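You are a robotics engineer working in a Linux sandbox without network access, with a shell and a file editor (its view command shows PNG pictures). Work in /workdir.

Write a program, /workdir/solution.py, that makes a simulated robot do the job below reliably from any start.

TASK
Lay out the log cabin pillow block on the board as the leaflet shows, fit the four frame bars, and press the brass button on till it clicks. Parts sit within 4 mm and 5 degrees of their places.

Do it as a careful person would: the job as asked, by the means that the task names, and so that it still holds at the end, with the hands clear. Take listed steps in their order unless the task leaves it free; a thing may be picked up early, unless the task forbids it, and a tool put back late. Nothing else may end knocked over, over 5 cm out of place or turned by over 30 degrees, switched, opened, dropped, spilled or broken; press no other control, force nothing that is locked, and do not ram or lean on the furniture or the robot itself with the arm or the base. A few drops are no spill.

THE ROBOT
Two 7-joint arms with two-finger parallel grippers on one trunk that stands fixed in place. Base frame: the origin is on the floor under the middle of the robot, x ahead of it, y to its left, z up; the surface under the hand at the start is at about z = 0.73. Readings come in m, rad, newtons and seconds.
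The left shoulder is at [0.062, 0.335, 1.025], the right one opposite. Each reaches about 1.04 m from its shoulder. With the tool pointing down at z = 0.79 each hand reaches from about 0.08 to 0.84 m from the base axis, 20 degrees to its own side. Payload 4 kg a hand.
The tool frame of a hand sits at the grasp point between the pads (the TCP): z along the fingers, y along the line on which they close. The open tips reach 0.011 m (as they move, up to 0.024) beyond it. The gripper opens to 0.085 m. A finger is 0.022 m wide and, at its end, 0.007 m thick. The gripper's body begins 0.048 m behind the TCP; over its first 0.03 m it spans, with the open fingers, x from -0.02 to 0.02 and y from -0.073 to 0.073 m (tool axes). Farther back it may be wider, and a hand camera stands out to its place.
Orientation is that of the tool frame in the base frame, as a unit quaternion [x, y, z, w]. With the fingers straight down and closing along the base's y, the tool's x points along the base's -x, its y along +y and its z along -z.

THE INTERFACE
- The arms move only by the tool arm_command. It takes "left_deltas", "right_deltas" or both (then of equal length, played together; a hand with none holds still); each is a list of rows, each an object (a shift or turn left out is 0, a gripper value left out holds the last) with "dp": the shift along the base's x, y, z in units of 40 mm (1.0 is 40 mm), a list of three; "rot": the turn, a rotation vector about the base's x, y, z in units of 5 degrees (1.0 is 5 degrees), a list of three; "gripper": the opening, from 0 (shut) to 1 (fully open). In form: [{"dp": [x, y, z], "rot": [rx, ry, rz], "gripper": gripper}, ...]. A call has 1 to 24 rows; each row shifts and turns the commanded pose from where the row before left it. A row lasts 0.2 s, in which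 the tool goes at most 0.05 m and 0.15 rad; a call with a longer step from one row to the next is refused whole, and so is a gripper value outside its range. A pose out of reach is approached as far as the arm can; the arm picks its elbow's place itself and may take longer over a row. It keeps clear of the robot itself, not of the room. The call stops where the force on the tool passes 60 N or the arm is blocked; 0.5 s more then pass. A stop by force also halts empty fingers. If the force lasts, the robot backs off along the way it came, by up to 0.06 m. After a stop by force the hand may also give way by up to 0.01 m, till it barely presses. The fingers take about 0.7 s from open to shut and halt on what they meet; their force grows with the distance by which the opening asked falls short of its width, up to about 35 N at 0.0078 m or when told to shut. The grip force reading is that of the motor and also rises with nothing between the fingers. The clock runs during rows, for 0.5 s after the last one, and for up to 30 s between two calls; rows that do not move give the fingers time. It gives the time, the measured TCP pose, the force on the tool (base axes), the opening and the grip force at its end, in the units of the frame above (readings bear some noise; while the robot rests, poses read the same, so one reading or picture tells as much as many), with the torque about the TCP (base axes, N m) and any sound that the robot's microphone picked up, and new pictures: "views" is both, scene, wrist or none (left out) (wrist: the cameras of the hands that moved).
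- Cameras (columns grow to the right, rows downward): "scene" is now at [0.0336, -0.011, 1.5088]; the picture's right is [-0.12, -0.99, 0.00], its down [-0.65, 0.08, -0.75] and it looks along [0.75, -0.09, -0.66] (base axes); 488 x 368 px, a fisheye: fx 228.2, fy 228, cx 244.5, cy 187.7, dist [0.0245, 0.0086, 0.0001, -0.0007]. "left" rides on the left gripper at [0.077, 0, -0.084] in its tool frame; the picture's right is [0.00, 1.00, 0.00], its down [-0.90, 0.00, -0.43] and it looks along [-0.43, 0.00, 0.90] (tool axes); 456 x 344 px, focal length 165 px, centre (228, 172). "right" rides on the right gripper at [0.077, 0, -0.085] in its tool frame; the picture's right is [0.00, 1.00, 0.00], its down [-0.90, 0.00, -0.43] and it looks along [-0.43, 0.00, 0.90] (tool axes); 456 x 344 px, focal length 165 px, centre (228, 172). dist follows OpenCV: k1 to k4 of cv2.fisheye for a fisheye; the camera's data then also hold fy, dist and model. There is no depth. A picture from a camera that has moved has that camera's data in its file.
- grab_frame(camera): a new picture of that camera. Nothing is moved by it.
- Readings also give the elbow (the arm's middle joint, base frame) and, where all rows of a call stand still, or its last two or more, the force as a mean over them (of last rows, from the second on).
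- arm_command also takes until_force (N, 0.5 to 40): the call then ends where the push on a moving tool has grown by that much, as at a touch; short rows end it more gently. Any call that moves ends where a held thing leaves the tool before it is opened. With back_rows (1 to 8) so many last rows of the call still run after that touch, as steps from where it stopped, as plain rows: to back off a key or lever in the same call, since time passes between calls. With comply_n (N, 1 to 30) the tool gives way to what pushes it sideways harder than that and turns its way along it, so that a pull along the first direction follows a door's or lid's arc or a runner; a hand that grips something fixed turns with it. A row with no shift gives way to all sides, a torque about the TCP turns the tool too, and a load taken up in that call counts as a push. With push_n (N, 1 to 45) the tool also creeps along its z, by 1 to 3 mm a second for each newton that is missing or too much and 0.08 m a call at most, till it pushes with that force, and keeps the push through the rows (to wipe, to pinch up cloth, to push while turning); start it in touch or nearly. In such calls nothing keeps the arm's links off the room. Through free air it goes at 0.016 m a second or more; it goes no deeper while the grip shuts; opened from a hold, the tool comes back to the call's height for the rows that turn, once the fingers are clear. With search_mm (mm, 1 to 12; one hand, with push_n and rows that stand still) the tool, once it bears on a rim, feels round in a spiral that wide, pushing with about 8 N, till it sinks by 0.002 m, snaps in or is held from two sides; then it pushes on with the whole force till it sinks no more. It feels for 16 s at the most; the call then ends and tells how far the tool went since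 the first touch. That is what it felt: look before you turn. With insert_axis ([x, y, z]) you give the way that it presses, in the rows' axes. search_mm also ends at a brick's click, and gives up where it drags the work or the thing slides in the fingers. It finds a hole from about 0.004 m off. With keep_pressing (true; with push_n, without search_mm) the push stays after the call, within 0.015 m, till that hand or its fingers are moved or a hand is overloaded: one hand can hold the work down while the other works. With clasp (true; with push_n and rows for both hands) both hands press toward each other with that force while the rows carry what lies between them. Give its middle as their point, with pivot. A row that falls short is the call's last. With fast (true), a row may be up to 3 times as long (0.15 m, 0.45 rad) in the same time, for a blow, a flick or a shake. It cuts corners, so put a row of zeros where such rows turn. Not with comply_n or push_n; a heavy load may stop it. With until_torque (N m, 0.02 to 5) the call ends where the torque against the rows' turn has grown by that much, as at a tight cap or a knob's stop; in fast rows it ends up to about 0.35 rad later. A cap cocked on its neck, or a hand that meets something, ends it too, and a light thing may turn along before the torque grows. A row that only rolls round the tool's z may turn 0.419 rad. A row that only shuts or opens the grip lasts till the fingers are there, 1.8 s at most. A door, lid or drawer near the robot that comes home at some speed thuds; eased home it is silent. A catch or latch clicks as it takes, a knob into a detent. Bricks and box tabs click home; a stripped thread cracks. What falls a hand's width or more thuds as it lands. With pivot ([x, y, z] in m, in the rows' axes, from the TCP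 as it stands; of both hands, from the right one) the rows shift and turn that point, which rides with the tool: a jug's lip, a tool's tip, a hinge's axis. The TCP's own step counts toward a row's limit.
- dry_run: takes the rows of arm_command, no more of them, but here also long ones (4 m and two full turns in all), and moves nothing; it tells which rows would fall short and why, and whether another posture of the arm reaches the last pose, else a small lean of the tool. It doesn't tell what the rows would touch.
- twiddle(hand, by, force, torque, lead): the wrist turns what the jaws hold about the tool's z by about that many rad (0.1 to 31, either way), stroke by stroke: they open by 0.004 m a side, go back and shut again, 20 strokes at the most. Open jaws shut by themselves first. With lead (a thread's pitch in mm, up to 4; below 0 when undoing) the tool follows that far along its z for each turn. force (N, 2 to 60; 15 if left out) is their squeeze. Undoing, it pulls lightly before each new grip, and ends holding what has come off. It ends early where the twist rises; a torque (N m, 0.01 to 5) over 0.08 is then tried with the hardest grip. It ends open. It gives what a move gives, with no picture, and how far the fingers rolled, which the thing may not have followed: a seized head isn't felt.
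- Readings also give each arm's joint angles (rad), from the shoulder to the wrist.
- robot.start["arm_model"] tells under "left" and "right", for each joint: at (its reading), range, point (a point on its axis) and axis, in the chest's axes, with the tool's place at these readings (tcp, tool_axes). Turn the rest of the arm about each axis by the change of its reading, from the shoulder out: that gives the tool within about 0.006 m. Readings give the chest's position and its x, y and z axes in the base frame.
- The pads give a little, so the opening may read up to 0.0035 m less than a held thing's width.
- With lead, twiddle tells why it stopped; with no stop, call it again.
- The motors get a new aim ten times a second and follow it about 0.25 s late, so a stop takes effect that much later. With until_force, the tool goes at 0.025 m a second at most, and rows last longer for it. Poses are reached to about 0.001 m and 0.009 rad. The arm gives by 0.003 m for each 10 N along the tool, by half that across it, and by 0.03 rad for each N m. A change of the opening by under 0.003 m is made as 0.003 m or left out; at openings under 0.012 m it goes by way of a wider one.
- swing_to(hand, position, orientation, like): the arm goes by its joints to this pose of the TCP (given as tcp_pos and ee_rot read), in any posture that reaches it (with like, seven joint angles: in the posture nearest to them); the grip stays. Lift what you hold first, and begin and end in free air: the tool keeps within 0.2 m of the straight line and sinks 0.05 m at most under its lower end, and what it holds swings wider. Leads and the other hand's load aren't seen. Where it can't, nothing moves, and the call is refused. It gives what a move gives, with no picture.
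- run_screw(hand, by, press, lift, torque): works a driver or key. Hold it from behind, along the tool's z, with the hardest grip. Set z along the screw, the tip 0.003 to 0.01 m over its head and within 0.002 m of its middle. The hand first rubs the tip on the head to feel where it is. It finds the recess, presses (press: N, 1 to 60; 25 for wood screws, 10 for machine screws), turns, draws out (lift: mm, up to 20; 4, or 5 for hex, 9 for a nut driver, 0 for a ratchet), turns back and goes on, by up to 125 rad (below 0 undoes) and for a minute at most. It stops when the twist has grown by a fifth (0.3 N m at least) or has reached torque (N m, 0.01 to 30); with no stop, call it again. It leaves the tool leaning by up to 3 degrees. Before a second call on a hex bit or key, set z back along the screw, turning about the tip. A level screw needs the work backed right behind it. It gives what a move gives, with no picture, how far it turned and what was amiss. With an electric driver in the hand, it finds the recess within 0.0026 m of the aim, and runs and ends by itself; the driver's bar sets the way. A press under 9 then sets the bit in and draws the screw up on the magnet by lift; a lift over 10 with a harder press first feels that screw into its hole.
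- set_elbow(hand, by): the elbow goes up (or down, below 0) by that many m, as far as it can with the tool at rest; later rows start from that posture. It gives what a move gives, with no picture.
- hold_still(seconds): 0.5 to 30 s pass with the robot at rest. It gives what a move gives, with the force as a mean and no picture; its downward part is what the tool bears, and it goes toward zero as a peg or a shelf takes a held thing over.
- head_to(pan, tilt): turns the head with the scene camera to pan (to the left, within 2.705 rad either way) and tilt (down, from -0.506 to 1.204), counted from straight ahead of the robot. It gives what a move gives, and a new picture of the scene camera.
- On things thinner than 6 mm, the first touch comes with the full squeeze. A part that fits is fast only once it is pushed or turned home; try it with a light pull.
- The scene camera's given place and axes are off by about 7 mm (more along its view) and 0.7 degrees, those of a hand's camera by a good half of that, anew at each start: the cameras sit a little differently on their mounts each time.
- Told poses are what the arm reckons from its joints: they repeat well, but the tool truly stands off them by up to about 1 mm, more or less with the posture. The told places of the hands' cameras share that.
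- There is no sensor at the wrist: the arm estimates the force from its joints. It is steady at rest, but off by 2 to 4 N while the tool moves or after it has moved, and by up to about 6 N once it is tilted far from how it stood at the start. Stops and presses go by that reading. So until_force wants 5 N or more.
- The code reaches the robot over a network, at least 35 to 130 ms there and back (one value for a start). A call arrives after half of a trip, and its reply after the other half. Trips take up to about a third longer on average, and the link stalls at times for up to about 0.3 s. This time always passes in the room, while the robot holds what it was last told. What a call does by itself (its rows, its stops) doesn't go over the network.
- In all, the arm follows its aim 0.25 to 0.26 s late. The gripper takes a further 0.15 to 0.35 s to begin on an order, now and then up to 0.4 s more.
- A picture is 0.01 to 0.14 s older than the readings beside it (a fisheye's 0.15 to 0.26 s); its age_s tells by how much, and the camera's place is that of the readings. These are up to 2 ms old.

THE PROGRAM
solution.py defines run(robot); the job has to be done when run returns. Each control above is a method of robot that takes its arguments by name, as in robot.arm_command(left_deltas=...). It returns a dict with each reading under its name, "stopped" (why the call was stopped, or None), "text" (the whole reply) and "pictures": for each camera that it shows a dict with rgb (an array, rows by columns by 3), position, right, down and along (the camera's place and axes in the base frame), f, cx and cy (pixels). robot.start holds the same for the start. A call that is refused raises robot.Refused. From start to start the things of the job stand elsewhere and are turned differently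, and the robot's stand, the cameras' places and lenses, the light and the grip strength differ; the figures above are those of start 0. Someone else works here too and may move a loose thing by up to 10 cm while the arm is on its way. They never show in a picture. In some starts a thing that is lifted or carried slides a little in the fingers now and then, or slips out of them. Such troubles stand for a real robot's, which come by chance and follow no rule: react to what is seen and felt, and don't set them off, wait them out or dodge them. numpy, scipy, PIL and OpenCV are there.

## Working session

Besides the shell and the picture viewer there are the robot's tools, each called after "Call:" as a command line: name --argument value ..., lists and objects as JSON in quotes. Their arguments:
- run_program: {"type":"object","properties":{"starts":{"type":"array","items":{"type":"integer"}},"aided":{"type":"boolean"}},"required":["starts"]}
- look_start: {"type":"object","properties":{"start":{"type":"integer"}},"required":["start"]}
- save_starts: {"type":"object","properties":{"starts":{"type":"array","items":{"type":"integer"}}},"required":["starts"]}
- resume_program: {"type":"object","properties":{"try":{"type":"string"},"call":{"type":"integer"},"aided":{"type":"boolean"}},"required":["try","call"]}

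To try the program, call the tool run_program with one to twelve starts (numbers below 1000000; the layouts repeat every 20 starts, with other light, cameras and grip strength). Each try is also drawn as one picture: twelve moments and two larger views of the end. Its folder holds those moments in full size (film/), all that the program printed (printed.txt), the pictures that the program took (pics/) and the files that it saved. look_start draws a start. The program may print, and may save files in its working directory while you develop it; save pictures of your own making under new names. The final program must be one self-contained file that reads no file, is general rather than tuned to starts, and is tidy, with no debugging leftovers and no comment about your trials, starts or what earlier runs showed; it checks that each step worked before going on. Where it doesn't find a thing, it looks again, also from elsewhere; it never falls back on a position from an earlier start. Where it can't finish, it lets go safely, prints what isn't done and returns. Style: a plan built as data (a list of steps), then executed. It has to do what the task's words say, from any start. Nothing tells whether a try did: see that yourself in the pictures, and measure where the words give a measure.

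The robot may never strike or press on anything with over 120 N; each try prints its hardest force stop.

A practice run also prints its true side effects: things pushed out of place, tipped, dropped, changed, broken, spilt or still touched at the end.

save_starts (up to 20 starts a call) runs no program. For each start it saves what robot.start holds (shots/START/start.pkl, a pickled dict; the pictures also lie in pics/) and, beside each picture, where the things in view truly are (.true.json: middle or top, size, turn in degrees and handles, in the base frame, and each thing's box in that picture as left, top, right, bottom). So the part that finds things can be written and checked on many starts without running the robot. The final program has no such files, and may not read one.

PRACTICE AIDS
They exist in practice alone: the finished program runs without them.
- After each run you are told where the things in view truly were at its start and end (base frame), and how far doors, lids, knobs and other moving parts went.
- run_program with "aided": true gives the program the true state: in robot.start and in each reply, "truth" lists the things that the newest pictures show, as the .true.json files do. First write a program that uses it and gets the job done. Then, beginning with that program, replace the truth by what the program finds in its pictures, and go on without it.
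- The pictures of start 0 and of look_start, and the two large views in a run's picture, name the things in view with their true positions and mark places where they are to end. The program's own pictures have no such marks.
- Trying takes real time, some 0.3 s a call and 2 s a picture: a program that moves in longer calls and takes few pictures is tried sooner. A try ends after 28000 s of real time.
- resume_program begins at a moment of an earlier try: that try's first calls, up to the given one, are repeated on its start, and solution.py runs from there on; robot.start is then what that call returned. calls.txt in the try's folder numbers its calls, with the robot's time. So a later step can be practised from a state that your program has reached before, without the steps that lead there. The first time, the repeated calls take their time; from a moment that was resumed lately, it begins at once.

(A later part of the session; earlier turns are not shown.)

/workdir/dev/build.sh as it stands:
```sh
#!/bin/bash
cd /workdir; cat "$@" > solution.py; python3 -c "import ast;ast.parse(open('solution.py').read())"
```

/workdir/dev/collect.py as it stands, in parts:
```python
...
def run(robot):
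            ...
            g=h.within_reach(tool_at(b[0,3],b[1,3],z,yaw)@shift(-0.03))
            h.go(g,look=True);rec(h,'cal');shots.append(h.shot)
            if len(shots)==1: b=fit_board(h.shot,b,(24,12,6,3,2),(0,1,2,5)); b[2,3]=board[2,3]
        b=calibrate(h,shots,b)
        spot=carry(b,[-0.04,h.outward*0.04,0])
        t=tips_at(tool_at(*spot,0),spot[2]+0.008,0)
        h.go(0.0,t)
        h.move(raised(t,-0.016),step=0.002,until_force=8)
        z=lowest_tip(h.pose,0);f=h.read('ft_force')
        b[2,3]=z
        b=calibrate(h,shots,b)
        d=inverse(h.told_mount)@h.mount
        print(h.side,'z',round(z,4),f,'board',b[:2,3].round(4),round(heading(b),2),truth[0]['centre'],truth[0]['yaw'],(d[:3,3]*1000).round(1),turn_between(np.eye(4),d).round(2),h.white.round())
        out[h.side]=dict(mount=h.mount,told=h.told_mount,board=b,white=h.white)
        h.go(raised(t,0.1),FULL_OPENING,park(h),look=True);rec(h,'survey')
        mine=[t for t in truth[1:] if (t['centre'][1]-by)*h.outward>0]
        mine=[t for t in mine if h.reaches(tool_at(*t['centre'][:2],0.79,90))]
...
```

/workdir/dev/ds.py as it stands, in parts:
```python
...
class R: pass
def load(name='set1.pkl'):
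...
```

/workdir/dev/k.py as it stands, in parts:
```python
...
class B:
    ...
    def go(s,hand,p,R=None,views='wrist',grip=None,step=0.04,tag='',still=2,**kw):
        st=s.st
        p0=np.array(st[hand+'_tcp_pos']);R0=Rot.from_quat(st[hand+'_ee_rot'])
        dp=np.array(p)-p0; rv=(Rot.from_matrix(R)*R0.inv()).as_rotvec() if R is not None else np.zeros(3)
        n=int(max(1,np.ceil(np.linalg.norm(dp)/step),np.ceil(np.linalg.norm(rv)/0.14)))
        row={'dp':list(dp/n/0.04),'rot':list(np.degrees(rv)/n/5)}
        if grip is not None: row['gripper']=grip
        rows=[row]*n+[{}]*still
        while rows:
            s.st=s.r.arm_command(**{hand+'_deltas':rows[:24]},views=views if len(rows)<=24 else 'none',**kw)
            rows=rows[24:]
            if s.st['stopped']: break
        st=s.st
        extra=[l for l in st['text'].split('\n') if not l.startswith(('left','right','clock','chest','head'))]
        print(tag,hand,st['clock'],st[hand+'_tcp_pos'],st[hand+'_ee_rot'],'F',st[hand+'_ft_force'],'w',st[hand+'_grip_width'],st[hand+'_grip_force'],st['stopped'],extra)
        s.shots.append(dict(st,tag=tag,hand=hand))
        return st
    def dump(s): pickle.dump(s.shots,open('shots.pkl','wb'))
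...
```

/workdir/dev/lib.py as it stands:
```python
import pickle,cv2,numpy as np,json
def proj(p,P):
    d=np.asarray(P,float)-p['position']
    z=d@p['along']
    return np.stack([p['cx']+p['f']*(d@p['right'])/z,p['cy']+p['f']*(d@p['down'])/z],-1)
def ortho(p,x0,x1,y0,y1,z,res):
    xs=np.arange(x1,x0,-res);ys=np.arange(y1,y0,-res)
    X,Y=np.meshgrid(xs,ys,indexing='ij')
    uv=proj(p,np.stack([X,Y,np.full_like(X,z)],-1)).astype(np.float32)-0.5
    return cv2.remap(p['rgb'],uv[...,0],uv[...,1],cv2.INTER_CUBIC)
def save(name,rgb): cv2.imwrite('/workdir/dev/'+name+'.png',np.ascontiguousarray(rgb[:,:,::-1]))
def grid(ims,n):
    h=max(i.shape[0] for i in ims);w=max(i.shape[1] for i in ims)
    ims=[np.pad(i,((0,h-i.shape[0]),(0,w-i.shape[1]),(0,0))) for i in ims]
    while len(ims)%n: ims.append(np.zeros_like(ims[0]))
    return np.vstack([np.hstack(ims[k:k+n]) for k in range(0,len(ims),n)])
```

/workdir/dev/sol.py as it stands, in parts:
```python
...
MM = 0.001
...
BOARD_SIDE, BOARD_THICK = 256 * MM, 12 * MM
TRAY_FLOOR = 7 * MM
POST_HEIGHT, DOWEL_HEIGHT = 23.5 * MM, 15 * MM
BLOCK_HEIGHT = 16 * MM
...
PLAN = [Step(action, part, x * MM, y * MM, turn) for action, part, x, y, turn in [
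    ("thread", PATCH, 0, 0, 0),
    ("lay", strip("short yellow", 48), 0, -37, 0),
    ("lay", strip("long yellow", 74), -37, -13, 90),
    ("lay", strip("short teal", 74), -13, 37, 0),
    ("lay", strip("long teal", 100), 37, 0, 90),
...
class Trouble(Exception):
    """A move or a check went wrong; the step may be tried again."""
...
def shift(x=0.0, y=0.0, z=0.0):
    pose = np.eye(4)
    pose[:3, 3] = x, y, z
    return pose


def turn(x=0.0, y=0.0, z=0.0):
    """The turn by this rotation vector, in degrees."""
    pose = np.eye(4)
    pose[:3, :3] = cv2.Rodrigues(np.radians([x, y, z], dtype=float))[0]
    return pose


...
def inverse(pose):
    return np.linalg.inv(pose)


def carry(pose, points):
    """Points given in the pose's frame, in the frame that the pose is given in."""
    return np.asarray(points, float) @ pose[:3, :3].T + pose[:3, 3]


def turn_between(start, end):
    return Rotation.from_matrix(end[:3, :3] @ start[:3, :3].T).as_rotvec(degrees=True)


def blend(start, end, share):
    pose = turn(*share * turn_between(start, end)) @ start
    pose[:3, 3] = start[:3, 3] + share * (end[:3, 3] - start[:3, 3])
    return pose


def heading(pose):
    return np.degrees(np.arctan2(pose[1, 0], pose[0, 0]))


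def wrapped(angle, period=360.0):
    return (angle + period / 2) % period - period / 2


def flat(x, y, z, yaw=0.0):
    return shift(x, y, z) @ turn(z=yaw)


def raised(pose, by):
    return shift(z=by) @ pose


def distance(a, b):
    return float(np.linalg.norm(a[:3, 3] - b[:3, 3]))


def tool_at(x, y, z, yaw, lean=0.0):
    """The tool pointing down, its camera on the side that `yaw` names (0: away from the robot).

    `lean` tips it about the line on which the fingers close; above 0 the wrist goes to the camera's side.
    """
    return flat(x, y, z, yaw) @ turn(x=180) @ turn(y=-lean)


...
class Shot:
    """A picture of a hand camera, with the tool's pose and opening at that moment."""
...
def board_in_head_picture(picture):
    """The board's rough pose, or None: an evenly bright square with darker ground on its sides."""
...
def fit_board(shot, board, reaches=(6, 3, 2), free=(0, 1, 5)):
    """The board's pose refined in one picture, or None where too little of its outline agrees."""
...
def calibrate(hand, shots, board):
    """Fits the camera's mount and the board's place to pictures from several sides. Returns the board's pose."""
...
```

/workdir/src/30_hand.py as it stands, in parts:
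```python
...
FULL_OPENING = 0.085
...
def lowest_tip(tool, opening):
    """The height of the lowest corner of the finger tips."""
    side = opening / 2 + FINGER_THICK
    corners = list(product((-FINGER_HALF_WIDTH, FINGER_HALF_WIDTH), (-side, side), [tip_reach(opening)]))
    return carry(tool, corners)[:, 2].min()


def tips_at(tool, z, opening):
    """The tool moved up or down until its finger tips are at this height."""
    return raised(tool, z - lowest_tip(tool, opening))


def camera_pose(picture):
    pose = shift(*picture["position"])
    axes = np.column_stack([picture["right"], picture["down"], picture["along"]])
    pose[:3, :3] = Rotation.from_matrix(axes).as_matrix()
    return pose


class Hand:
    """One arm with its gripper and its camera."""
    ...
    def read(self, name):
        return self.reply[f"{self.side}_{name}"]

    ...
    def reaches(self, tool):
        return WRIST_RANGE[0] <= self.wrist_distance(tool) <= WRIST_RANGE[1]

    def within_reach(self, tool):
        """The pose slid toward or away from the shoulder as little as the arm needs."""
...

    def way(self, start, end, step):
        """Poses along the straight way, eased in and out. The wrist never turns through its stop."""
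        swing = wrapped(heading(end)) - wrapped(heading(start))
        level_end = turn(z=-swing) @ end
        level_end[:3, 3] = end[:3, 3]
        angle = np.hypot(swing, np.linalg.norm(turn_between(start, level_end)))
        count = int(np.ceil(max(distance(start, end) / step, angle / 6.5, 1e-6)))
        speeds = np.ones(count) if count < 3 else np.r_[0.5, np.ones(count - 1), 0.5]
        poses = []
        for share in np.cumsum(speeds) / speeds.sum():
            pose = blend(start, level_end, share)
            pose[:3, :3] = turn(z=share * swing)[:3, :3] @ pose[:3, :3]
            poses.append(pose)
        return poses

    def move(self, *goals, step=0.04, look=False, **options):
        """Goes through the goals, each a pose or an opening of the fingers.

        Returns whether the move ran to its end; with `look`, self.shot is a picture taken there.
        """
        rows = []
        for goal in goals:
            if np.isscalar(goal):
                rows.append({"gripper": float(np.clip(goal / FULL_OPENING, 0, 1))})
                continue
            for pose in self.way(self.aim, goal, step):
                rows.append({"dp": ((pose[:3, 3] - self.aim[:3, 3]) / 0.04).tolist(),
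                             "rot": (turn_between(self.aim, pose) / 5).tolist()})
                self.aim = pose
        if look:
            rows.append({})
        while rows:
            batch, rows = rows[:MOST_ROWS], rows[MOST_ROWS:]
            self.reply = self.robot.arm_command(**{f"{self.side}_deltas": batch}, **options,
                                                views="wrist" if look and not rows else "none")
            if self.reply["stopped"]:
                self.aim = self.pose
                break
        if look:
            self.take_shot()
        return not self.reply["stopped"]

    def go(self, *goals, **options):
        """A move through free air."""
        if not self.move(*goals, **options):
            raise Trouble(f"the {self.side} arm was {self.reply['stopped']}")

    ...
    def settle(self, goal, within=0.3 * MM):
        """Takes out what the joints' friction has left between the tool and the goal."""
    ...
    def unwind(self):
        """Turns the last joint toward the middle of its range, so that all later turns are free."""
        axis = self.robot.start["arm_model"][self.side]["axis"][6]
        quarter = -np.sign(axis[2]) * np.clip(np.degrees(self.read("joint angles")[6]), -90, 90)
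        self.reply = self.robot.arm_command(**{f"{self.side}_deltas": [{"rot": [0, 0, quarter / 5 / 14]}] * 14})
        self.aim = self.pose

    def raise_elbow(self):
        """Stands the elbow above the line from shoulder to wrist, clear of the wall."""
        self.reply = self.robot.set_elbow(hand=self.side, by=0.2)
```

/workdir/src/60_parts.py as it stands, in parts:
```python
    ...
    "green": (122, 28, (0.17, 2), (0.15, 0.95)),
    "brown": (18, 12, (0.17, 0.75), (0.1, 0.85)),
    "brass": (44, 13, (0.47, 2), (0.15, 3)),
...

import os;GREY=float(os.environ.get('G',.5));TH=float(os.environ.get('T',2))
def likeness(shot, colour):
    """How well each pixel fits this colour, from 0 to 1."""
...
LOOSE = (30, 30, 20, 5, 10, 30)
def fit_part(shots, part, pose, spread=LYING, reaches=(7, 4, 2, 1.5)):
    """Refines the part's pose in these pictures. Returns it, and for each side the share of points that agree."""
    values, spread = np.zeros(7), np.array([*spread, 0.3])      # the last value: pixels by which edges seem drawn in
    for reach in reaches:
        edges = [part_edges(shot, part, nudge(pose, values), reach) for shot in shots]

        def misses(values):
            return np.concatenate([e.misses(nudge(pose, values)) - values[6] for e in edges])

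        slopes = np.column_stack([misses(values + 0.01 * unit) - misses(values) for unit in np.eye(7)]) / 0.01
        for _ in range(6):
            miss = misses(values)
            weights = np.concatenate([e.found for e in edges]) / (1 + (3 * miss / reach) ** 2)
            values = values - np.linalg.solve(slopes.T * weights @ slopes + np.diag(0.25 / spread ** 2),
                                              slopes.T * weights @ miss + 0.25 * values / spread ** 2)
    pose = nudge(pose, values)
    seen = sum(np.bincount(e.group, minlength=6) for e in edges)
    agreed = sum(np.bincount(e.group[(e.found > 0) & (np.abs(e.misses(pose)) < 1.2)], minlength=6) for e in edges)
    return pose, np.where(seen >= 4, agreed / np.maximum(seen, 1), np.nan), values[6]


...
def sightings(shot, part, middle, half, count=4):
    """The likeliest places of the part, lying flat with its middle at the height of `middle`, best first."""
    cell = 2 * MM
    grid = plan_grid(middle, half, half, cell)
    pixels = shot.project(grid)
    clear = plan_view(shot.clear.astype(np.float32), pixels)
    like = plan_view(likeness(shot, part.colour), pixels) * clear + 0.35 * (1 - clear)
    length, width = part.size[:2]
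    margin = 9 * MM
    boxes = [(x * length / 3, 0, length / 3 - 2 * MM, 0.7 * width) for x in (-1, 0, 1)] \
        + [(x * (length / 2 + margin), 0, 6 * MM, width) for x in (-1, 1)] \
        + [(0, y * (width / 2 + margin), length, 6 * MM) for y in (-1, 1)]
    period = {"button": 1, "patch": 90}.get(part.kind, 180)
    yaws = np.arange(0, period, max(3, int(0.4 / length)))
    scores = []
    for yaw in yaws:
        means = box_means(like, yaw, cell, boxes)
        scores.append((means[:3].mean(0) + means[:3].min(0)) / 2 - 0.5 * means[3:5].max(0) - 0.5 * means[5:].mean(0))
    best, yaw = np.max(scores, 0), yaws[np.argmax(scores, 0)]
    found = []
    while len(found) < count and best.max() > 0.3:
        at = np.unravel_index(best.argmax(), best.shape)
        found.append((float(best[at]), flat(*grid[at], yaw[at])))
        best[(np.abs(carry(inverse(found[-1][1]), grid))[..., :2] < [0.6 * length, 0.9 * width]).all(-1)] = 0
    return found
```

```bash
cd /workdir; python3 - <<'E'
p='/workdir/src/60_parts.py';s=open(p).read()
s=s.replace("import os;GREY=float(os.environ.get('G',.5));TH=float(os.environ.get('T',2))\n","").replace("GREY *","0.6 *").replace("> TH","> 2")
s=s.replace('''    boxes = [(x * length / 3, 0, length / 3 - 2 * MM, 0.7 * width) for x in (-1, 0, 1)] \\
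        + [(x * (length / 2 + margin), 0, 6 * MM, width) for x in (-1, 1)] \\
''','''    end = min(14 * MM, length / 3)
    boxes = [(x * (length - end - 6 * MM) / 2, 0, end if x else 0.8 * length, 0.7 * width) for x in (-1, 0, 1)] \\
        + [(x * (length / 2 + margin), 0, 6 * MM, width) for x in (-1, 1)] \\
''').replace("(means[:3].mean(0) + means[:3].min(0)) / 2","(means[1] + means[:3].min(0)) / 2")
s=s.replace("return pose, np.where(seen >= 4, agreed / np.maximum(seen, 1), np.nan), values[6]","return pose, np.where(seen >= 4, agreed / np.maximum(seen, 1), np.nan)")
s=s.replace('"brown": (18, 12, (0.17, 0.75), (0.1, 0.85))','"brown": (18, 11, (0.17, 0.75), (0.1, 1.1))')
open(p,'w').write(s)
E
cat > src/70_grips.py <<'E'

# ---------------------------------------------------------------------------- choosing a grip

GRIP_DEPTH = {"strip": 8 * MM, "bar": 8 * MM, "patch": 10 * MM, "button": 8 * MM}
FINGER_ROOM = 5 * MM            # between each open finger and the part
WRIST_YAW = 140                 # either way from 0
CARRY_HEIGHT = 36 * MM          # of a part's underside over the board


@dataclass
class Grip:
    hand: Hand
    tool: np.ndarray            # the tool's pose when the fingers close
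    held: np.ndarray            # the part's pose in the tool's frame
    spin: float                 # the turn that makes no difference to the part, added to its place's


def place_of(step, board, spin=0.0):
    return board @ flat(step.x, step.y, step.part.size[2] / 2, step.turn + spin)


def spins_of(part):
    return range(0, 360, {"patch": 90, "button": 30}.get(part.kind, 180))


def choose_grip(hands, step, pose, crowding=lambda tool: 0.0):
    """The most upright and central grip across the part with which one hand reaches both it and its place."""
    part = step.part
    length, width, height = part.size
    offsets = [0.0] if part.kind in ("patch", "button") else np.array([0, -0.1, 0.1, -0.2, 0.2, -0.3, 0.3]) * length
    best = (np.inf, None)
    for lean, offset in product((0, -8, 8, -16, 16, -24, 24, -32, 32), offsets):
        in_part = tips_at(tool_at(offset, 0, 0, 0, lean), height / 2 - GRIP_DEPTH[part.kind], width)
        effort = abs(lean) + 40 * abs(offset) / length
        for hand, flip in product(hands, spins_of(part)):
            if effort >= best[0]:
                continue
            for roll in (0, -7, 7, -14, 14, -20, 20):
                tool = pose @ turn(z=flip) @ shift(z=height / 4) @ turn(x=roll) @ shift(z=-height / 4) @ in_part
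                if abs(heading(tool)) < WRIST_YAW and hand.reaches(tool) and hand.reaches(raised(tool, 0.05)):
                    break
            else:
                continue
            cost = effort + 3 * abs(roll) + crowding(tool) + abs(heading(tool) + 90 * hand.outward) / 60 \
                + 100 * max(0.0, hand.outward * (hand.board[1, 3] - pose[1, 3]))
            for spin in spins_of(part):
                goal = raised(place_of(step, hand.board, spin) @ in_part, 8 * MM)
                total = cost + abs(heading(goal) - heading(tool)) / 90
                if total < best[0] and abs(heading(goal)) < WRIST_YAW \
                        and hand.reaches(goal) and hand.reaches(raised(goal, CARRY_HEIGHT)):
                    best = (total, Grip(hand, tool, inverse(in_part), spin))
    if best[1] is None:
        raise Trouble(f"no hand reaches both the {part.name} and its place")
    return best[1]


def view_of(hand, part, pose, yaw, height=0.085):
    """A pose from which the camera looks straight down on the part and sees both its ends."""
    ahead = max(0.0, part.size[0] / 2 - 25 * MM) - hand.mount[0, 3]
    yaw += wrapped(heading(pose) - yaw, 180) if part.kind in ("strip", "bar") else 0
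    return hand.within_reach(tips_at(tool_at(*pose[:3, 3], yaw) @ shift(ahead), pose[2, 3] + height, 0.0))
E
cat > src/80_job.py <<'E'

# ---------------------------------------------------------------------------- the job

class Job:
    def __init__(self, robot):
        self.robot = robot
        self.hands = [Hand(robot, "left"), Hand(robot, "right")]
        self.surveys = {}
        self.done = []

    # ------------------------------------------------------------------------ getting ready

    def prepare(self):
        board = board_in_head_picture(self.robot.start["pictures"]["scene"])
        for hand in self.hands[::-1]:
            hand.board = board
            hand.unwind()
            hand.raise_elbow()
            hand.go(self.parking_place(hand))
        for hand in self.hands:
            self.measure_board(hand)
            self.park(hand)

    def measure_board(self, hand):
        """Calibrates the hand's camera on the board, and feels how high the board lies."""
        shots, out = [], hand.outward
        for x, y, z, yaw in ((0, 0, 0.21, -90), (-0.06, 0.05, 0.14, -90), (0, 0.07, 0.16, 0), (-0.03, -0.06, 0.12, 0),
                             (-0.06, 0, 0.14, 90)):
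            hand.go(hand.within_reach(tool_at(*hand.board[:3, 3] + [x, out * y, z], out * yaw) @ shift(-0.03)), look=True)
            shots.append(hand.shot)
            if len(shots) == 1:
                board = fit_board(hand.shot, hand.board, (24, 12, 6, 3, 2), (0, 1, 2, 5))
                hand.board = raised(board, hand.board[2, 3] - board[2, 3])
        hand.board = calibrate(hand, shots, hand.board)
        spot = carry(hand.board, [-0.04, out * 0.04, 0])
        above = tips_at(tool_at(*spot, 0), spot[2] + 8 * MM, 0.0)
        hand.go(0.0, raised(above, 0.05), above)
        if hand.move(raised(above, -16 * MM), step=2 * MM, until_force=8):
            raise Trouble("the board can't be felt")
        hand.board[2, 3] = lowest_tip(hand.pose, 0.0)
        hand.go(raised(above, 0.05))
        hand.board = calibrate(hand, shots, hand.board)

    def parking_place(self, hand):
        return hand.within_reach(tool_at(*hand.board[:3, 3] + [0, hand.outward * 0.33, 0.26], -90 * hand.outward))

    def park(self, hand):
        """Moves the hand out of the other's way, to where it overlooks its tray."""
        self.travel(hand, self.parking_place(hand), FULL_OPENING, look=True)
        self.surveys[hand] = hand.shot

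    def travel(self, hand, goal, *then, **options):
        """Goes to the goal on a way that keeps clear of the leaflet behind the board."""
        line = hand.board[0, 3] + 0.04
        height = max(hand.aim[2, 3], goal[2, 3])
        corners = [shift(min(0.0, line - pose[0, 3]), 0, height - pose[2, 3]) @ pose for pose in (hand.aim, goal)]
        way = [hand.within_reach(blend_tool(*corners, share)) for share in np.linspace(0, 1, 9)]
        hand.go(way + [goal], *then, **options)

    # ------------------------------------------------------------------------ finding and picking

    def find(self, step):
        best = (0.7 if step.part.kind != "button" else 0.4, None)
        for hand, shot in self.surveys.items():
            if step.part.kind == "button" and hand.side == "left":
                continue
            height = hand.board[2, 3] - BOARD_THICK + TRAY_FLOOR + step.part.size[2] / 2
            for score, pose in sightings(shot, step.part, [*shot.tool[:2, 3], height], 0.3):
                if np.abs(carry(inverse(hand.board), pose[:3, 3])[:2]).max() < BOARD_SIDE / 2:
                    continue
                score -= 0.3 * distance(pose, place_of(step, hand.board)) - 0.1
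                if score > best[0]:
                    best = (score, pose)
        if best[1] is None:
            raise Trouble(f"the {step.part.name} is not to be seen")
        return best[1]

    def pick(self, step, pose):
        part = step.part
        grip = choose_grip(self.hands, step, pose)
        hand = grip.hand
        opening = part.size[1] + 2 * FINGER_ROOM
        self.travel(hand, view_of(hand, part, pose, heading(grip.tool)), opening, look=True)
        shots = [hand.shot]
        pose, agreed = fit_part(shots, part, pose)
        self.note("view", hand, step, pose, agreed)
        grip = choose_grip([hand], step, pose)
        hand.go(raised(grip.tool, 0.035), look=True)
        shots.append(hand.shot)
        loose, agreed = fit_part(shots, part, pose, LOOSE)
        self.note("loose", hand, step, loose, agreed)
        if abs(loose[2, 3] - pose[2, 3]) > 3.5 * MM:
            pose = flat(*loose[:3, 3], heading(loose))
        pose, agreed = fit_part(shots, part, pose)
        self.note("hover", hand, step, pose, agreed)
        grip = choose_grip([hand], step, pose)
        hand.go(raised(grip.tool, 0.016))
        if not hand.move(grip.tool, step=4 * MM, until_force=10):
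            self.note("blocked", hand, step, hand.pose, hand.reply["stopped"])
        hand.go(0.0)
        self.note("shut", hand, step, hand.pose, (hand.opening, hand.read("grip_force")))
        if abs(hand.opening - part.size[1]) > 4 * MM:
            raise Trouble(f"the fingers missed the {part.name}")
        slide = carry(inverse(hand.pose @ grip.held), pose[:3, 3])
        grip.held = grip.held @ shift(slide[0], 0, slide[2])
        bottom = pose[2, 3] - part.size[2] / 2
        hand.go(raised(grip.tool, hand.board[2, 3] + CARRY_HEIGHT - bottom), step=0.02, look=True)
        self.look_in_hand(grip, step)
        return grip

    def look_in_hand(self, grip, step):
        shot = grip.hand.shot
        pose, agreed = fit_part([shot], step.part, shot.tool @ grip.held, (10, 0.3, 1, 0.1, 2, 0.3))
        self.note("held", grip.hand, step, inverse(shot.tool @ grip.held) @ pose, agreed, pose)

    # ------------------------------------------------------------------------ putting in place

    def bring(self, grip, step, aside=(0, 0)):
        hand = grip.hand

        def tool_for(height):
            return raised(hand.board @ shift(*aside) @ inverse(hand.board) @ place_of(step, hand.board, grip.spin), height) @ inverse(grip.held)
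        self.travel(hand, tool_for(CARRY_HEIGHT), look=True)
        board = fit_board(hand.shot, hand.board)
        if board is not None:
            self.note("board", hand, step, inverse(hand.board) @ board, None)
        self.look_in_hand(grip, step)

    def put(self, grip, step):
        hand, part = grip.hand, step.part
        outward = np.round([step.x, step.y] / np.maximum(np.hypot(step.x, step.y), 1e-9))
        aside = {"strip": 4 * MM * outward, "bar": 2 * MM * np.sign([step.x, step.y])}.get(part.kind, (0, 0))
        self.bring(grip, step, aside)
        seated = place_of(step, hand.board, grip.spin) @ inverse(grip.held)
        off = shift(*hand.board[:3, :2] @ aside)
        top = hand.board[2, 3] + BLOCK_HEIGHT
        if part.kind == "strip":
            low = tips_at(seated, top + 1.5 * MM, part.size[1])
            hand.go(off @ raised(seated, BLOCK_HEIGHT + 3 * MM))
            ok = hand.move(off @ low, low, step=3 * MM, until_force=12)
        elif part.kind == "bar":
            low = tips_at(seated, top + 1.5 * MM, part.size[1])
            hand.go(off @ raised(seated, 22 * MM), off @ raised(seated, 17 * MM), raised(seated, 17 * MM))
            hand.settle(raised(seated, 17 * MM))
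            ok = hand.move(low, step=2 * MM, until_force=10)
        elif part.kind == "patch":
            low = raised(seated, 0.5 * MM)
            hand.go(raised(seated, POST_HEIGHT + 2 * MM))
            hand.settle(raised(seated, POST_HEIGHT + 2 * MM))
            ok = hand.move(low, step=3 * MM, until_force=10)
        else:
            low = raised(seated, BLOCK_HEIGHT)
            hand.go(raised(seated, POST_HEIGHT + 3 * MM))
            hand.settle(raised(seated, POST_HEIGHT + 3 * MM))
            ok = hand.move(low, step=1 * MM, until_force=10)
            print(hand.reply["text"])
        self.note("low", hand, step, inverse(low @ grip.held) @ hand.pose @ grip.held, (hand.reply["stopped"], hand.read("ft_force")))
        hand.go(part.size[1] + 8 * MM)
        place = place_of(step, hand.board, grip.spin)
        if part.kind == "button":
            place = raised(place, BLOCK_HEIGHT)
        hand.go(raised(hand.aim, 0.03), view_of(hand, part, place, heading(low)), look=True)
        pose, agreed = fit_part([hand.shot], part, place)
        self.note("put", hand, step, inverse(place) @ pose, agreed, pose)
        if part.kind == "button":
            above = tips_at(tool_at(*place[:3, 3], heading(low)), top + 0.025, 0.0)
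            hand.go(0.0, above)
            hand.move(raised(above, -0.014), step=2 * MM, until_force=8)
            self.note("touch", hand, step, shift(z=lowest_tip(hand.pose, 0) - top), (hand.reply["stopped"], hand.read("ft_force")))
            for k in range(14):
                hand.move(raised(hand.aim, -0.0015))
                self.note("press", hand, step, shift(z=lowest_tip(hand.pose, 0) - top), (hand.reply["stopped"], hand.read("ft_force")))
                if "click" in hand.reply["text"]:
                    print(hand.reply["text"])
                if hand.read("ft_force")[2] > 48:
                    break
            hand.go(raised(above, 0.03), view_of(hand, part, place, heading(low)), look=True)
            self.note("end", hand, step, np.eye(4), None)

    def note(self, *what):
        pass

    def do(self, step):
        grip = self.pick(step, self.find(step))
        self.put(grip, step)
        self.done.append(step)
        self.park(grip.hand)


def run(robot):
    job = Job(robot)
    job.prepare()
    for step in PLAN:
        job.do(step)
E
python3 - <<'E'
p='/workdir/src/30_hand.py';s=open(p).read()
a=s.index('    def way(');b=s.index('    def move(')
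s=s[:a]+s[b:]
s=s.replace('''def camera_pose(picture):''','''def blend_tool(start, end, share):
    """A tool pose between two others. The wrist never turns through its stop, which lies at a heading of 180."""
    swing = heading(end) - heading(start)
    level_end = turn(z=-swing) @ end
    level_end[:3, 3] = end[:3, 3]
    pose = blend(start, level_end, share)
    pose[:3, :3] = turn(z=share * swing)[:3, :3] @ pose[:3, :3]
    return pose


def way_through(poses, step):
    """Evenly spaced tool poses along these, eased in and out."""
    def rows_for(start, end):
        return max(distance(start, end) / step, np.linalg.norm(turn_between(start, end)) / 6.5, 1e-6)

    marks = np.cumsum([0.0] + [rows_for(*leg) for leg in zip(poses, poses[1:])])
    count = int(np.ceil(marks[-1]))
    speeds = np.ones(count) if count < 3 else np.r_[0.5, np.ones(count - 1), 0.5]
    legs = np.interp(np.cumsum(speeds) / speeds.sum() * marks[-1], marks, range(len(poses))).clip(0, len(poses) - 1 - 1e-9)
    return [blend_tool(poses[int(leg)], poses[int(leg) + 1], leg % 1) for leg in legs]


def camera_pose(picture):''')
s=s.replace('''        """Goes through the goals, each a pose or an opening of the fingers.''','''        """Goes through the goals, each a pose, a list of poses to pass, or an opening of the fingers.''')
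s=s.replace("for pose in self.way(self.aim, goal, step):","for pose in way_through([self.aim, *(goal if isinstance(goal, list) else [goal])], step):")
open(p,'w').write(s)
E
cat > dev/log.py <<'E'


import pickle, traceback, time
LOG = []
def _note(self, tag, hand, step, pose, extra, drawn=None):
    k = PLAN.index(step)
    txt = np.round(extra, 1) if isinstance(extra, np.ndarray) else extra
    rot = turn_between(np.eye(4), pose).round(1) if abs(pose[0, 3]) < 0.1 else (round(heading(pose), 1), round(np.degrees(np.arccos(abs(pose[2,2]).clip(0,1))), 1))
    LINES.append(f"{k:2d} {hand.side[0]} t{hand.reply.get('clock', 0):.0f} {tag:6s} {(pose[:3, 3] * 1000).round(1)} {rot} {txt}")
    pic = hand.reply.get('pictures', {}).get(hand.side)
    if pic is not None:
        LOG.append(dict(k=k, tag=tag, side=hand.side, pic=pic, opening=hand.opening, pose=pose if drawn is None else drawn, board=hand.board,
                        mount=hand.mount, white=hand.white, truth=hand.reply.get('truth')))
LINES = []
Job.note = _note
_run = run
def run(robot):
    try:
        _run(robot)
    except BaseException:
        print(traceback.format_exc()[-900:])
    open('notes.txt', 'w').write('\n'.join(LINES))
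    pickle.dump(dict(log=LOG, start=robot.start), open('data.pkl', 'wb'))
E
dev/build.sh src/[0-9]*.py dev/log.py
```

```text
(no output)
```

Call:
run_program --starts '[1]' --aided true

```text
start 1: the program ran to its end; ended at 567 s after 278 calls; force stops 0; side effects: none; picture: runs/007_start1/film.png
truly, at the start (base frame, m): patchwork board middle [0.522, 0.102, 0.748], turned -90.0 degrees; middle patch middle [0.37, -0.089, 0.745], turned -92.0 degrees; short calico strip middle [0.522, 0.297, 0.745], turned -89.0 degrees; long calico strip middle [0.364, 0.486, 0.745], turned -89.0 degrees; short calico strip middle [0.358, -0.204, 0.745], turned -92.0 degrees; long calico strip middle [0.517, -0.113, 0.745], turned -92.0 degrees; short calico strip middle [0.417, 0.323, 0.745], turned -89.0 degrees; long calico strip middle [0.416, 0.462, 0.745], turned -89.0 degrees; short calico strip middle [0.512, -0.252, 0.745], turned -92.0 degrees; long calico strip middle [0.409, -0.236, 0.745], turned -92.0 degrees; short calico strip middle [0.365, 0.348, 0.745], turned -89.0 degrees; long calico strip middle [0.52, 0.437, 0.745], turned -89.0 degrees; short calico strip middle [0.461, -0.217, 0.745], turned -92.0 degrees; long calico strip middle [0.469, 0.399, 0.745], turned -89.0 degrees; frame bar middle [0.573, 0.4, 0.746], turned -89.0 degrees; frame bar middle [0.566, -0.191, 0.746], turned -92.0 degrees
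truly, at the end (base frame, m): patchwork board middle [0.522, 0.102, 0.748], turned -90.0 degrees; middle patch middle [0.522, 0.102, 0.75], turned -90.0 degrees; short calico strip middle [0.521, 0.065, 0.75], turned 0.0 degrees; long calico strip middle [0.484, 0.09, 0.75], turned -90.0 degrees; short calico strip middle [0.509, 0.139, 0.75], turned 179.0 degrees; long calico strip middle [0.558, 0.102, 0.75], turned -90.0 degrees; short calico strip middle [0.519, 0.039, 0.75], turned -1.0 degrees; long calico strip middle [0.457, 0.09, 0.75], turned -91.0 degrees; short calico strip middle [0.509, 0.165, 0.75], turned 179.0 degrees; long calico strip middle [0.584, 0.102, 0.75], turned -90.0 degrees; short calico strip middle [0.519, 0.014, 0.75], turned 0.0 degrees; long calico strip middle [0.431, 0.091, 0.75], turned -91.0 degrees; short calico strip middle [0.508, 0.192, 0.75], turned 179.0 degrees; long calico strip middle [0.61, 0.103, 0.75], turned -90.0 degrees; frame bar middle [0.409, 0.093, 0.751], turned -90.0 degrees; frame bar middle [0.513, 0.215, 0.751], turned 180.0 degrees
clock: 541.6
left_tcp_pos: [0.5206, 0.4305, 1.0024]
left_ee_rot: [-0.707, 0.708, -0.003, 0.001]
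left_ft_force: [-1.0, -0.7, 0.0]
left_moment: [0.03, -0.21, 0.03]
left_grip_width: 0.0852
left_grip_force: 0.1
left_joint angles: [0.389, 0.548, 1.0, 1.492, -0.471, 1.354, 2.217]
left_elbow: [0.2701, 0.253, 1.3808]
right_tcp_pos: [0.5237, 0.101, 0.7873]
right_ee_rot: [0.711, 0.703, -0.001, -0.001]
right_ft_force: [-2.1, -0.2, 2.9]
right_moment: [-0.1, 0.04, 0.17]
right_grip_width: 0.024
right_grip_force: 41.8
right_joint angles: [0.974, 1.054, 0.539, 1.068, -0.515, 1.147, 1.103]
right_elbow: [0.272, -0.0299, 1.23]
right joints allow a turn about the tool's z of: [4.363, -2.618]
chest position: [-0.0003, -0.0002, 1.0248]
chest axes: [[1.0, 0.0, 0.0001], [0.0, 1.0, 0.0001], [-0.0001, -0.0001, 1.0]]
head pan, tilt: [0.208, 1.054]
```

```bash
cd /workdir; ls runs/007_start1; cat runs/007_start1/printed.txt | head -60; grep -E "put|low|blocked|touch|press" runs/007_start1/notes.txt
```

```text
calls.txt
data.pkl
film
film.png
notes.txt
pics
printed.txt
solution.py
clock: 541.6
left_tcp_pos: [0.5206, 0.4305, 1.0024]
left_ee_rot: [-0.707, 0.708, -0.003, 0.001]
left_ft_force: [-1.0, -0.7, 0.0]
left_moment: [0.03, -0.21, 0.03]
left_grip_width: 0.0852
left_grip_force: 0.1
left_joint angles: [0.389, 0.548, 1.0, 1.492, -0.471, 1.354, 2.217]
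left_elbow: [0.2701, 0.253, 1.3808]
right_tcp_pos: [0.5237, 0.101, 0.7873]
right_ee_rot: [0.711, 0.703, -0.001, -0.001]
right_ft_force: [-2.1, -0.2, 2.9]
right_moment: [-0.1, 0.04, 0.17]
right_grip_width: 0.024
right_grip_force: 41.8
right_joint angles: [0.974, 1.054, 0.539, 1.068, -0.515, 1.147, 1.103]
right_elbow: [0.272, -0.0299, 1.23]
right joints allow a turn about the tool's z of: [4.363, -2.618]
chest position: [-0.0003, -0.0002, 1.0248]
chest axes: [[1.0, 0.0, 0.0001], [0.0, 1.0, 0.0001], [-0.0001, -0.0001, 1.0]]
head pan, tilt: [0.208, 1.054]
 0 r t91 low    [-0.5  0.3 -0.2] [ 0.  -0.  -0.2] (None, [-0.7, 0.3, 1.7])
 0 r t94 put    [-0.6 -0.  -0. ] [ 0.  -0.  -0.3] [1.  1.  1.  1.  0.5 nan]
 1 l t116 low    [-0.2  0.5  0.2] [ 0.3  0.  -0.2] (None, [-1.8, -1.6, 0.3])
 1 l t119 put    [-1.7  0.  -0. ] [-0.   0.  -0.7] [ 1.  1.  1.  1. nan nan]
 2 l t142 low    [-0.2  0.4  0.3] [ 0.3 -0.3  0.1] (None, [-2.5, -1.7, 0.1])
 2 l t145 put    [-0.4 -1.  -0. ] [ 0.   0.  -0.1] [ 1.  1.  1.  1. nan nan]
 3 r t169 low    [ 0.1  0.2 -1.2] [0.  0.  0.3] (None, [-0.3, 0.5, 0.9])
 3 r t172 put    [-0.   0.4 -0. ] [-0. -0.  0.] [ 1.  1.  1.  1. nan nan]
 4 r t194 low    [-0.4  0.  -1.1] [ 0.1  0.2 -0.2] (None, [0.0, 1.0, 0.2])
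 4 r t196 put    [-0.5  0.6  0. ] [-0.   0.  -1.2] [1.  1.  1.  0.9 nan nan]
 5 l t219 low    [-1.1  0.8  0.2] [0.5 0.1 0.1] (None, [-0.8, -0.4, 0.4])
 5 l t221 put    [-2.6  0.1 -0. ] [ 0.  -0.  -0.2] [1.  1.  1.  0.9 nan nan]
 6 l t245 low    [-1.  -1.3  0.4] [ 0.3 -0.3 -0.1] (None, [-0.8, -0.4, 1.3])
 6 l t247 put    [-1.7 -2.1 -0. ] [ 0. -0.  0.] [1.  0.9 1.  1.  nan nan]
 7 r t270 low    [ 0.8  0.2 -0.7] [ 0.1  0.1 -0.2] (None, [-0.7, 0.6, -0.5])
 7 r t272 put    [1.2 0.6 0. ] [-0.   0.  -0.1] [ 1.  1.  1.  1. nan nan]
 8 r t295 low    [ 0.5 -0.2 -0.2] [-0.2 -0.   0.1] (None, [-0.3, 1.0, -0.3])
 8 r t298 put    [ 0.2 -0.5  0. ] [-0.   0.  -0.1] [1.  1.  1.  0.9 nan nan]
 9 l t321 low    [-0.2  1.1  1.1] [ 0.1 -0.2 -0.3] (None, [-1.3, -0.5, -0.6])
 9 l t324 put    [-3.   0.4  0. ] [ 0.   0.  -0.3] [ 1.  1.  1.  1. nan nan]
10 l t346 low    [-1.6 -1.1  0.8] [ 0.4 -0.2 -0. ] (None, [-3.2, 0.7, 0.1])
10 l t349 put    [-2.1 -2.3  0. ] [0.  0.  0.1] [ 1.  1.  1.  1. nan nan]
11 r t372 low    [ 0.6  0.4 -1.1] [ 0.2  0.2 -0.2] (None, [0.1, 2.0, -1.1])
11 r t374 put    [ 0.7  0.8 -0. ] [-0.  -0.  -0.4] [ 1.  1.  1.  1. nan nan]
12 l t397 low    [-1.5 -0.6  1.6] [ 0.3 -0.2  0.1] (None, [-0.6, -0.4, 0.6])
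12 l t400 put    [-1.2 -1.2 -0. ] [-0.  -0.   0.1] [1.  1.  1.  0.8 nan nan]
13 l t425 low    [ 0.3  0.5 -0.4] [ 0.4  0.1 -0.1] (None, [-0.9, 1.2, 2.4])
13 l t428 put    [0.7 0.5 0. ] [ 0.   0.  -0.2] [1.  0.5 1.  1.  1.  1. ]
14 r t452 low    [ 0.  -0.8 -0.2] [ 0.1  0.  -0.2] (None, [0.9, 0.7, 0.2])
14 r t454 put    [ 0.8 -0.5 -0. ] [-0. -0. -0.] [1. 1. 1. 1. 1. 1.]
15 l t481 low    [ 0.1  0.5 -0.7] [ 0.2 -0.3 -0.2] (None, [-3.2, -1.5, 2.3])
15 l t484 put    [ 0.2 -0.1 -0. ] [-0. -0. -0.] [1.  0.2 1.  1.  1.  1. ]
16 r t511 low    [-0.7 -0.2 -0.7] [-0.1 -0.2  0.1] (None, [-0.4, 0.5, -1.7])
16 r t513 put    [-0.9  0.4  0. ] [-0.  0. -0.] [1.  1.  1.  0.9 0.8 0.8]
17 r t542 low    [-0.6 -0.1  1.6] [0.2 0.  0.1] (None, [-2.1, -0.2, 2.9])
17 r t545 put    [-0.4 -0.2 -0. ] [-0.  -0.   0.2] [ 0.  0.  0.  0. nan nan]
17 r t550 touch  [ 0.   0.  13.6] [0. 0. 0.] (None, [-0.5, 0.0, 4.9])
17 r t550 press  [ 0.   0.  13.5] [0. 0. 0.] (None, [-0.1, -0.1, 7.4])
17 r t551 press  [ 0.   0.  13.5] [0. 0. 0.] (None, [-0.4, -0.5, 8.9])
17 r t552 press  [ 0.   0.  13.4] [0. 0. 0.] (None, [-1.2, -1.4, 11.7])
17 r t553 press  [ 0.   0.  13.4] [0. 0. 0.] (None, [-1.8, -1.8, 13.4])
17 r t554 press  [ 0.   0.  13.3] [0. 0. 0.] (None, [-2.7, -2.6, 16.2])
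17 r t554 press  [ 0.   0.  13.3] [0. 0. 0.] (None, [-3.2, -3.0, 17.8])
17 r t555 press  [ 0.   0.  13.2] [0. 0. 0.] (None, [-3.6, -3.5, 19.2])
17 r t556 press  [ 0.   0.  12.4] [0. 0. 0.] (None, [-5.4, -5.6, 21.6])
17 r t557 press  [ 0.   0.  12.4] [0. 0. 0.] (None, [-7.1, -6.2, 24.4])
17 r t558 press  [ 0.   0.  12.4] [0. 0. 0.] (None, [-6.0, -6.0, 25.3])
17 r t558 press  [ 0.   0.  12.3] [0. 0. 0.] (None, [-7.0, -6.9, 28.3])
17 r t559 press  [ 0.   0.  12.3] [0. 0. 0.] (None, [-7.5, -7.4, 29.8])
17 r t560 press  [ 0.   0.  12.3] [0. 0. 0.] (None, [-8.5, -8.3, 32.9])
17 r t561 press  [ 0.   0.  12.3] [0. 0. 0.] (None, [-8.8, -8.5, 34.3])
```

View /workdir/runs/007_start1/film.png

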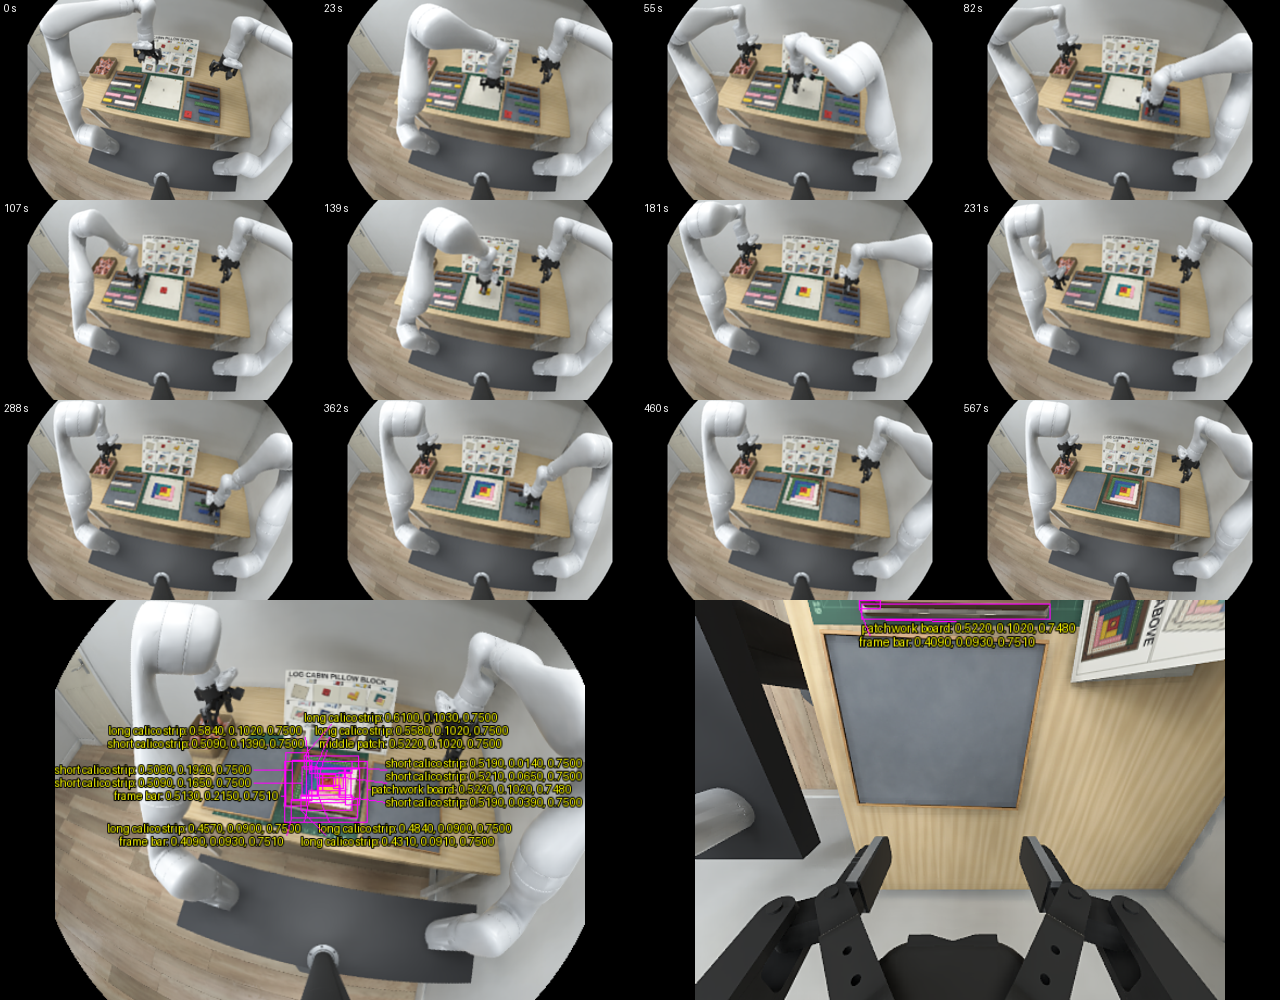

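```bash
cd /workdir; tail -24 runs/007_start1/calls.txt | cut -c1-220; grep -E "^( 5| 9|10|13|17) " runs/007_start1/notes.txt | grep -v press
cd dev; cat src/[0-8]*.py > /dev/null 2>&1; cat ../src/[0-8]*.py > sol.py; cat >> ds.py <<'E'
def run_shots(d):
    D=pickle.load(open(f'/workdir/runs/{d}/data.pkl','rb'));r=R();r.start=D['start'];out=[]
    for l in D['log']:
        h=Hand(r,l['side']);h.mount=l['mount'];h.white=l['white'];h.board=l['board'];h.reply={l['side']+'_grip_width':l['opening']}
        s=Shot(l['pic'],h);s.tag=l['tag'];s.k=l['k'];s.part=PLAN[s.k].part;s.pose=l['pose'];s.truth=l.get('truth');out.append(s)
    return out
E
cat > v5.py <<'E'
from ds import *
S=run_shots('007_start1')
sel=[s for s in S if (s.k in (9,10,13,17) and s.tag in('held','put','end'))]
lib.save('t',lib.grid([s.rgb.astype(np.uint8) for s in sel if not (s.k==10 and s.tag=='held' and s.tool[1,3]>0.3)],4))
E
python3 v5.py
```

```text
255 536.9 s arm_command
256 537.7 s arm_command
257 538.5 s arm_command
258 541.6 s arm_command
259 543.2 s arm_command
260 545.0 s arm_command
261 547.1 s arm_command
262 549.5 s arm_command
263 550.3 s arm_command
264 551.1 s arm_command
265 551.9 s arm_command
266 552.8 s arm_command
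267 553.6 s arm_command
268 554.4 s arm_command
269 555.2 s arm_command
270 556.0 s arm_command
271 556.8 s arm_command
272 557.6 s arm_command
273 558.5 s arm_command
274 559.4 s arm_command
275 560.2 s arm_command
276 561.0 s arm_command
277 563.0 s arm_command
278 567.0 s arm_command
 5 l t205 view   [416.  321.6 745.5] (np.float64(90.7), np.float64(0.0)) [ 1.  1.  1.  1. nan nan]
 5 l t206 loose  [416.1 321.7 746.6] (np.float64(90.8), np.float64(1.1)) [ 1.  1.  1.  1. nan nan]
 5 l t206 hover  [416.1 321.7 745.5] (np.float64(90.8), np.float64(0.0)) [1.  1.  0.6 1.  nan nan]
 5 l t210 shut   [416.1 321.7 769.1] (np.float64(-89.1), np.float64(0.5)) (0.0257, 41.7)
 5 l t212 held   [ 1.9  0.1 -0. ] [-0.   1.4  0.1] [ 1.  1.  1.  1. nan nan]
 5 l t216 board  [ 0.2 -0.2  0. ] [ 0.  0. -0.] None
 5 l t216 held   [2.4 0.4 0.1] [-0.   1.7  0.2] [1.  1.  1.  0.8 nan nan]
 5 l t219 low    [-1.1  0.8  0.2] [0.5 0.1 0.1] (None, [-0.8, -0.4, 0.4])
 5 l t221 put    [-2.6  0.1 -0. ] [ 0.  -0.  -0.2] [1.  1.  1.  0.9 nan nan]
 9 l t307 view   [363.8 347.  745.5] (np.float64(90.7), np.float64(0.0)) [ 1.  1.  1.  1. nan nan]
 9 l t308 loose  [363.9 346.9 744.7] (np.float64(90.8), np.float64(0.5)) [ 1.  1.  1.  1. nan nan]
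 9 l t308 hover  [363.8 346.8 745.5] (np.float64(90.7), np.float64(0.0)) [ 1.  1.  1.  1. nan nan]
 9 l t313 shut   [362.9 348.1 769.6] (np.float64(-89.4), np.float64(0.3)) (0.0257, 41.8)
 9 l t314 held   [-0.7  0.  -0.3] [-0.   0.4  0.3] [ 1.  1.  1.  1. nan nan]
 9 l t318 board  [ 0.3 -0.3  0. ] [ 0.   0.  -0.1] None
 9 l t318 held   [-1.4  0.6 -0.6] [-0.   0.4  0.2] [1.  1.  1.  0.7 nan nan]
 9 l t321 low    [-0.2  1.1  1.1] [ 0.1 -0.2 -0.3] (None, [-1.3, -0.5, -0.6])
 9 l t324 put    [-3.   0.4  0. ] [ 0.   0.  -0.3] [ 1.  1.  1.  1. nan nan]
10 l t333 view   [518.7 435.6 745.5] (np.float64(90.7), np.float64(0.0)) [ 1.  1.  1.  1. nan nan]
10 l t335 loose  [518.7 436.  746.3] (np.float64(90.7), np.float64(0.7)) [ 1.  1.  1.  1. nan nan]
10 l t335 hover  [518.7 435.8 745.5] (np.float64(90.8), np.float64(0.0)) [ 1.  1.  1.  1. nan nan]
10 l t338 shut   [518.2 436.9 770. ] (np.float64(-89.4), np.float64(0.6)) (0.0257, 42.2)
10 l t340 held   [-0.4 -0.1 -0.6] [ 0.  -0.1  0.4] [ 1.  1. nan  1. nan nan]
10 l t343 board  [0.1 0.2 0. ] [0.  0.  0.1] None
10 l t343 held   [-0.9 -0.  -0.7] [ 0.   3.2 -0. ] [1.  0.4 nan 0.5 nan nan]
10 l t346 low    [-1.6 -1.1  0.8] [ 0.4 -0.2 -0. ] (None, [-3.2, 0.7, 0.1])
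10 l t349 put    [-2.1 -2.3  0. ] [0.  0.  0.1] [ 1.  1.  1.  1. nan nan]
13 l t409 view   [623.6 400.5 746.5] (np.float64(90.6), np.float64(0.0)) [1. 1. 1. 1. 1. 1.]
13 l t410 loose  [623.1 400.2 746.4] (np.float64(90.6), np.float64(2.0)) [1. 1. 1. 1. 1. 1.]
13 l t410 hover  [623.4 400.3 746.5] (np.float64(90.6), np.float64(0.0)) [1. 1. 1. 1. 1. 1.]
13 l t414 shut   [622.7 402.4 773. ] (np.float64(-89.6), np.float64(0.4)) (0.0201, 41.6)
13 l t416 held   [-0.5  0.3  0.8] [-0.   0.3 -0. ] [1.  1.  nan 1.  0.8 1. ]
13 l t419 held   [-0.5  0.1  0.5] [-0.  -0.1  0. ] [1.  1.  nan 1.  1.  0.8]
13 l t425 low    [ 0.3  0.5 -0.4] [ 0.4  0.1 -0.1] (None, [-0.9, 1.2, 2.4])
13 l t428 put    [0.7 0.5 0. ] [ 0.   0.  -0.2] [1.  0.5 1.  1.  1.  1. ]
17 r t524 view   [ 356.2 -289.7  743.2] (np.float64(0.2), np.float64(0.0)) [ 0.  0.  0.  0. nan nan]
17 r t525 loose  [ 355.8 -290.7  742.1] (np.float64(9.0), np.float64(10.2)) [1.  1.  0.5 0.5 nan nan]
17 r t525 hover  [ 355.8 -290.2  743.2] (np.float64(0.4), np.float64(0.0)) [1.  1.  0.5 0.5 nan nan]
17 r t530 shut   [ 355.3 -290.3  764.7] (np.float64(90.6), np.float64(0.1)) (0.024, 42.1)
17 r t531 held   [-0.1  0.1 -0.1] [ 0.  -0.6  0. ] [ 1. nan  1. nan nan nan]
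17 r t534 held   [-0.1 -0.  -0.1] [-0.  -0.7 -0. ] [ 1. nan  1. nan nan nan]
17 r t542 low    [-0.6 -0.1  1.6] [0.2 0.  0.1] (None, [-2.1, -0.2, 2.9])
17 r t545 put    [-0.4 -0.2 -0. ] [-0.  -0.   0.2] [ 0.  0.  0.  0. nan nan]
17 r t550 touch  [ 0.   0.  13.6] [0. 0. 0.] (None, [-0.5, 0.0, 4.9])
17 r t563 end    [0. 0. 0.] [0. 0. 0.] None
```

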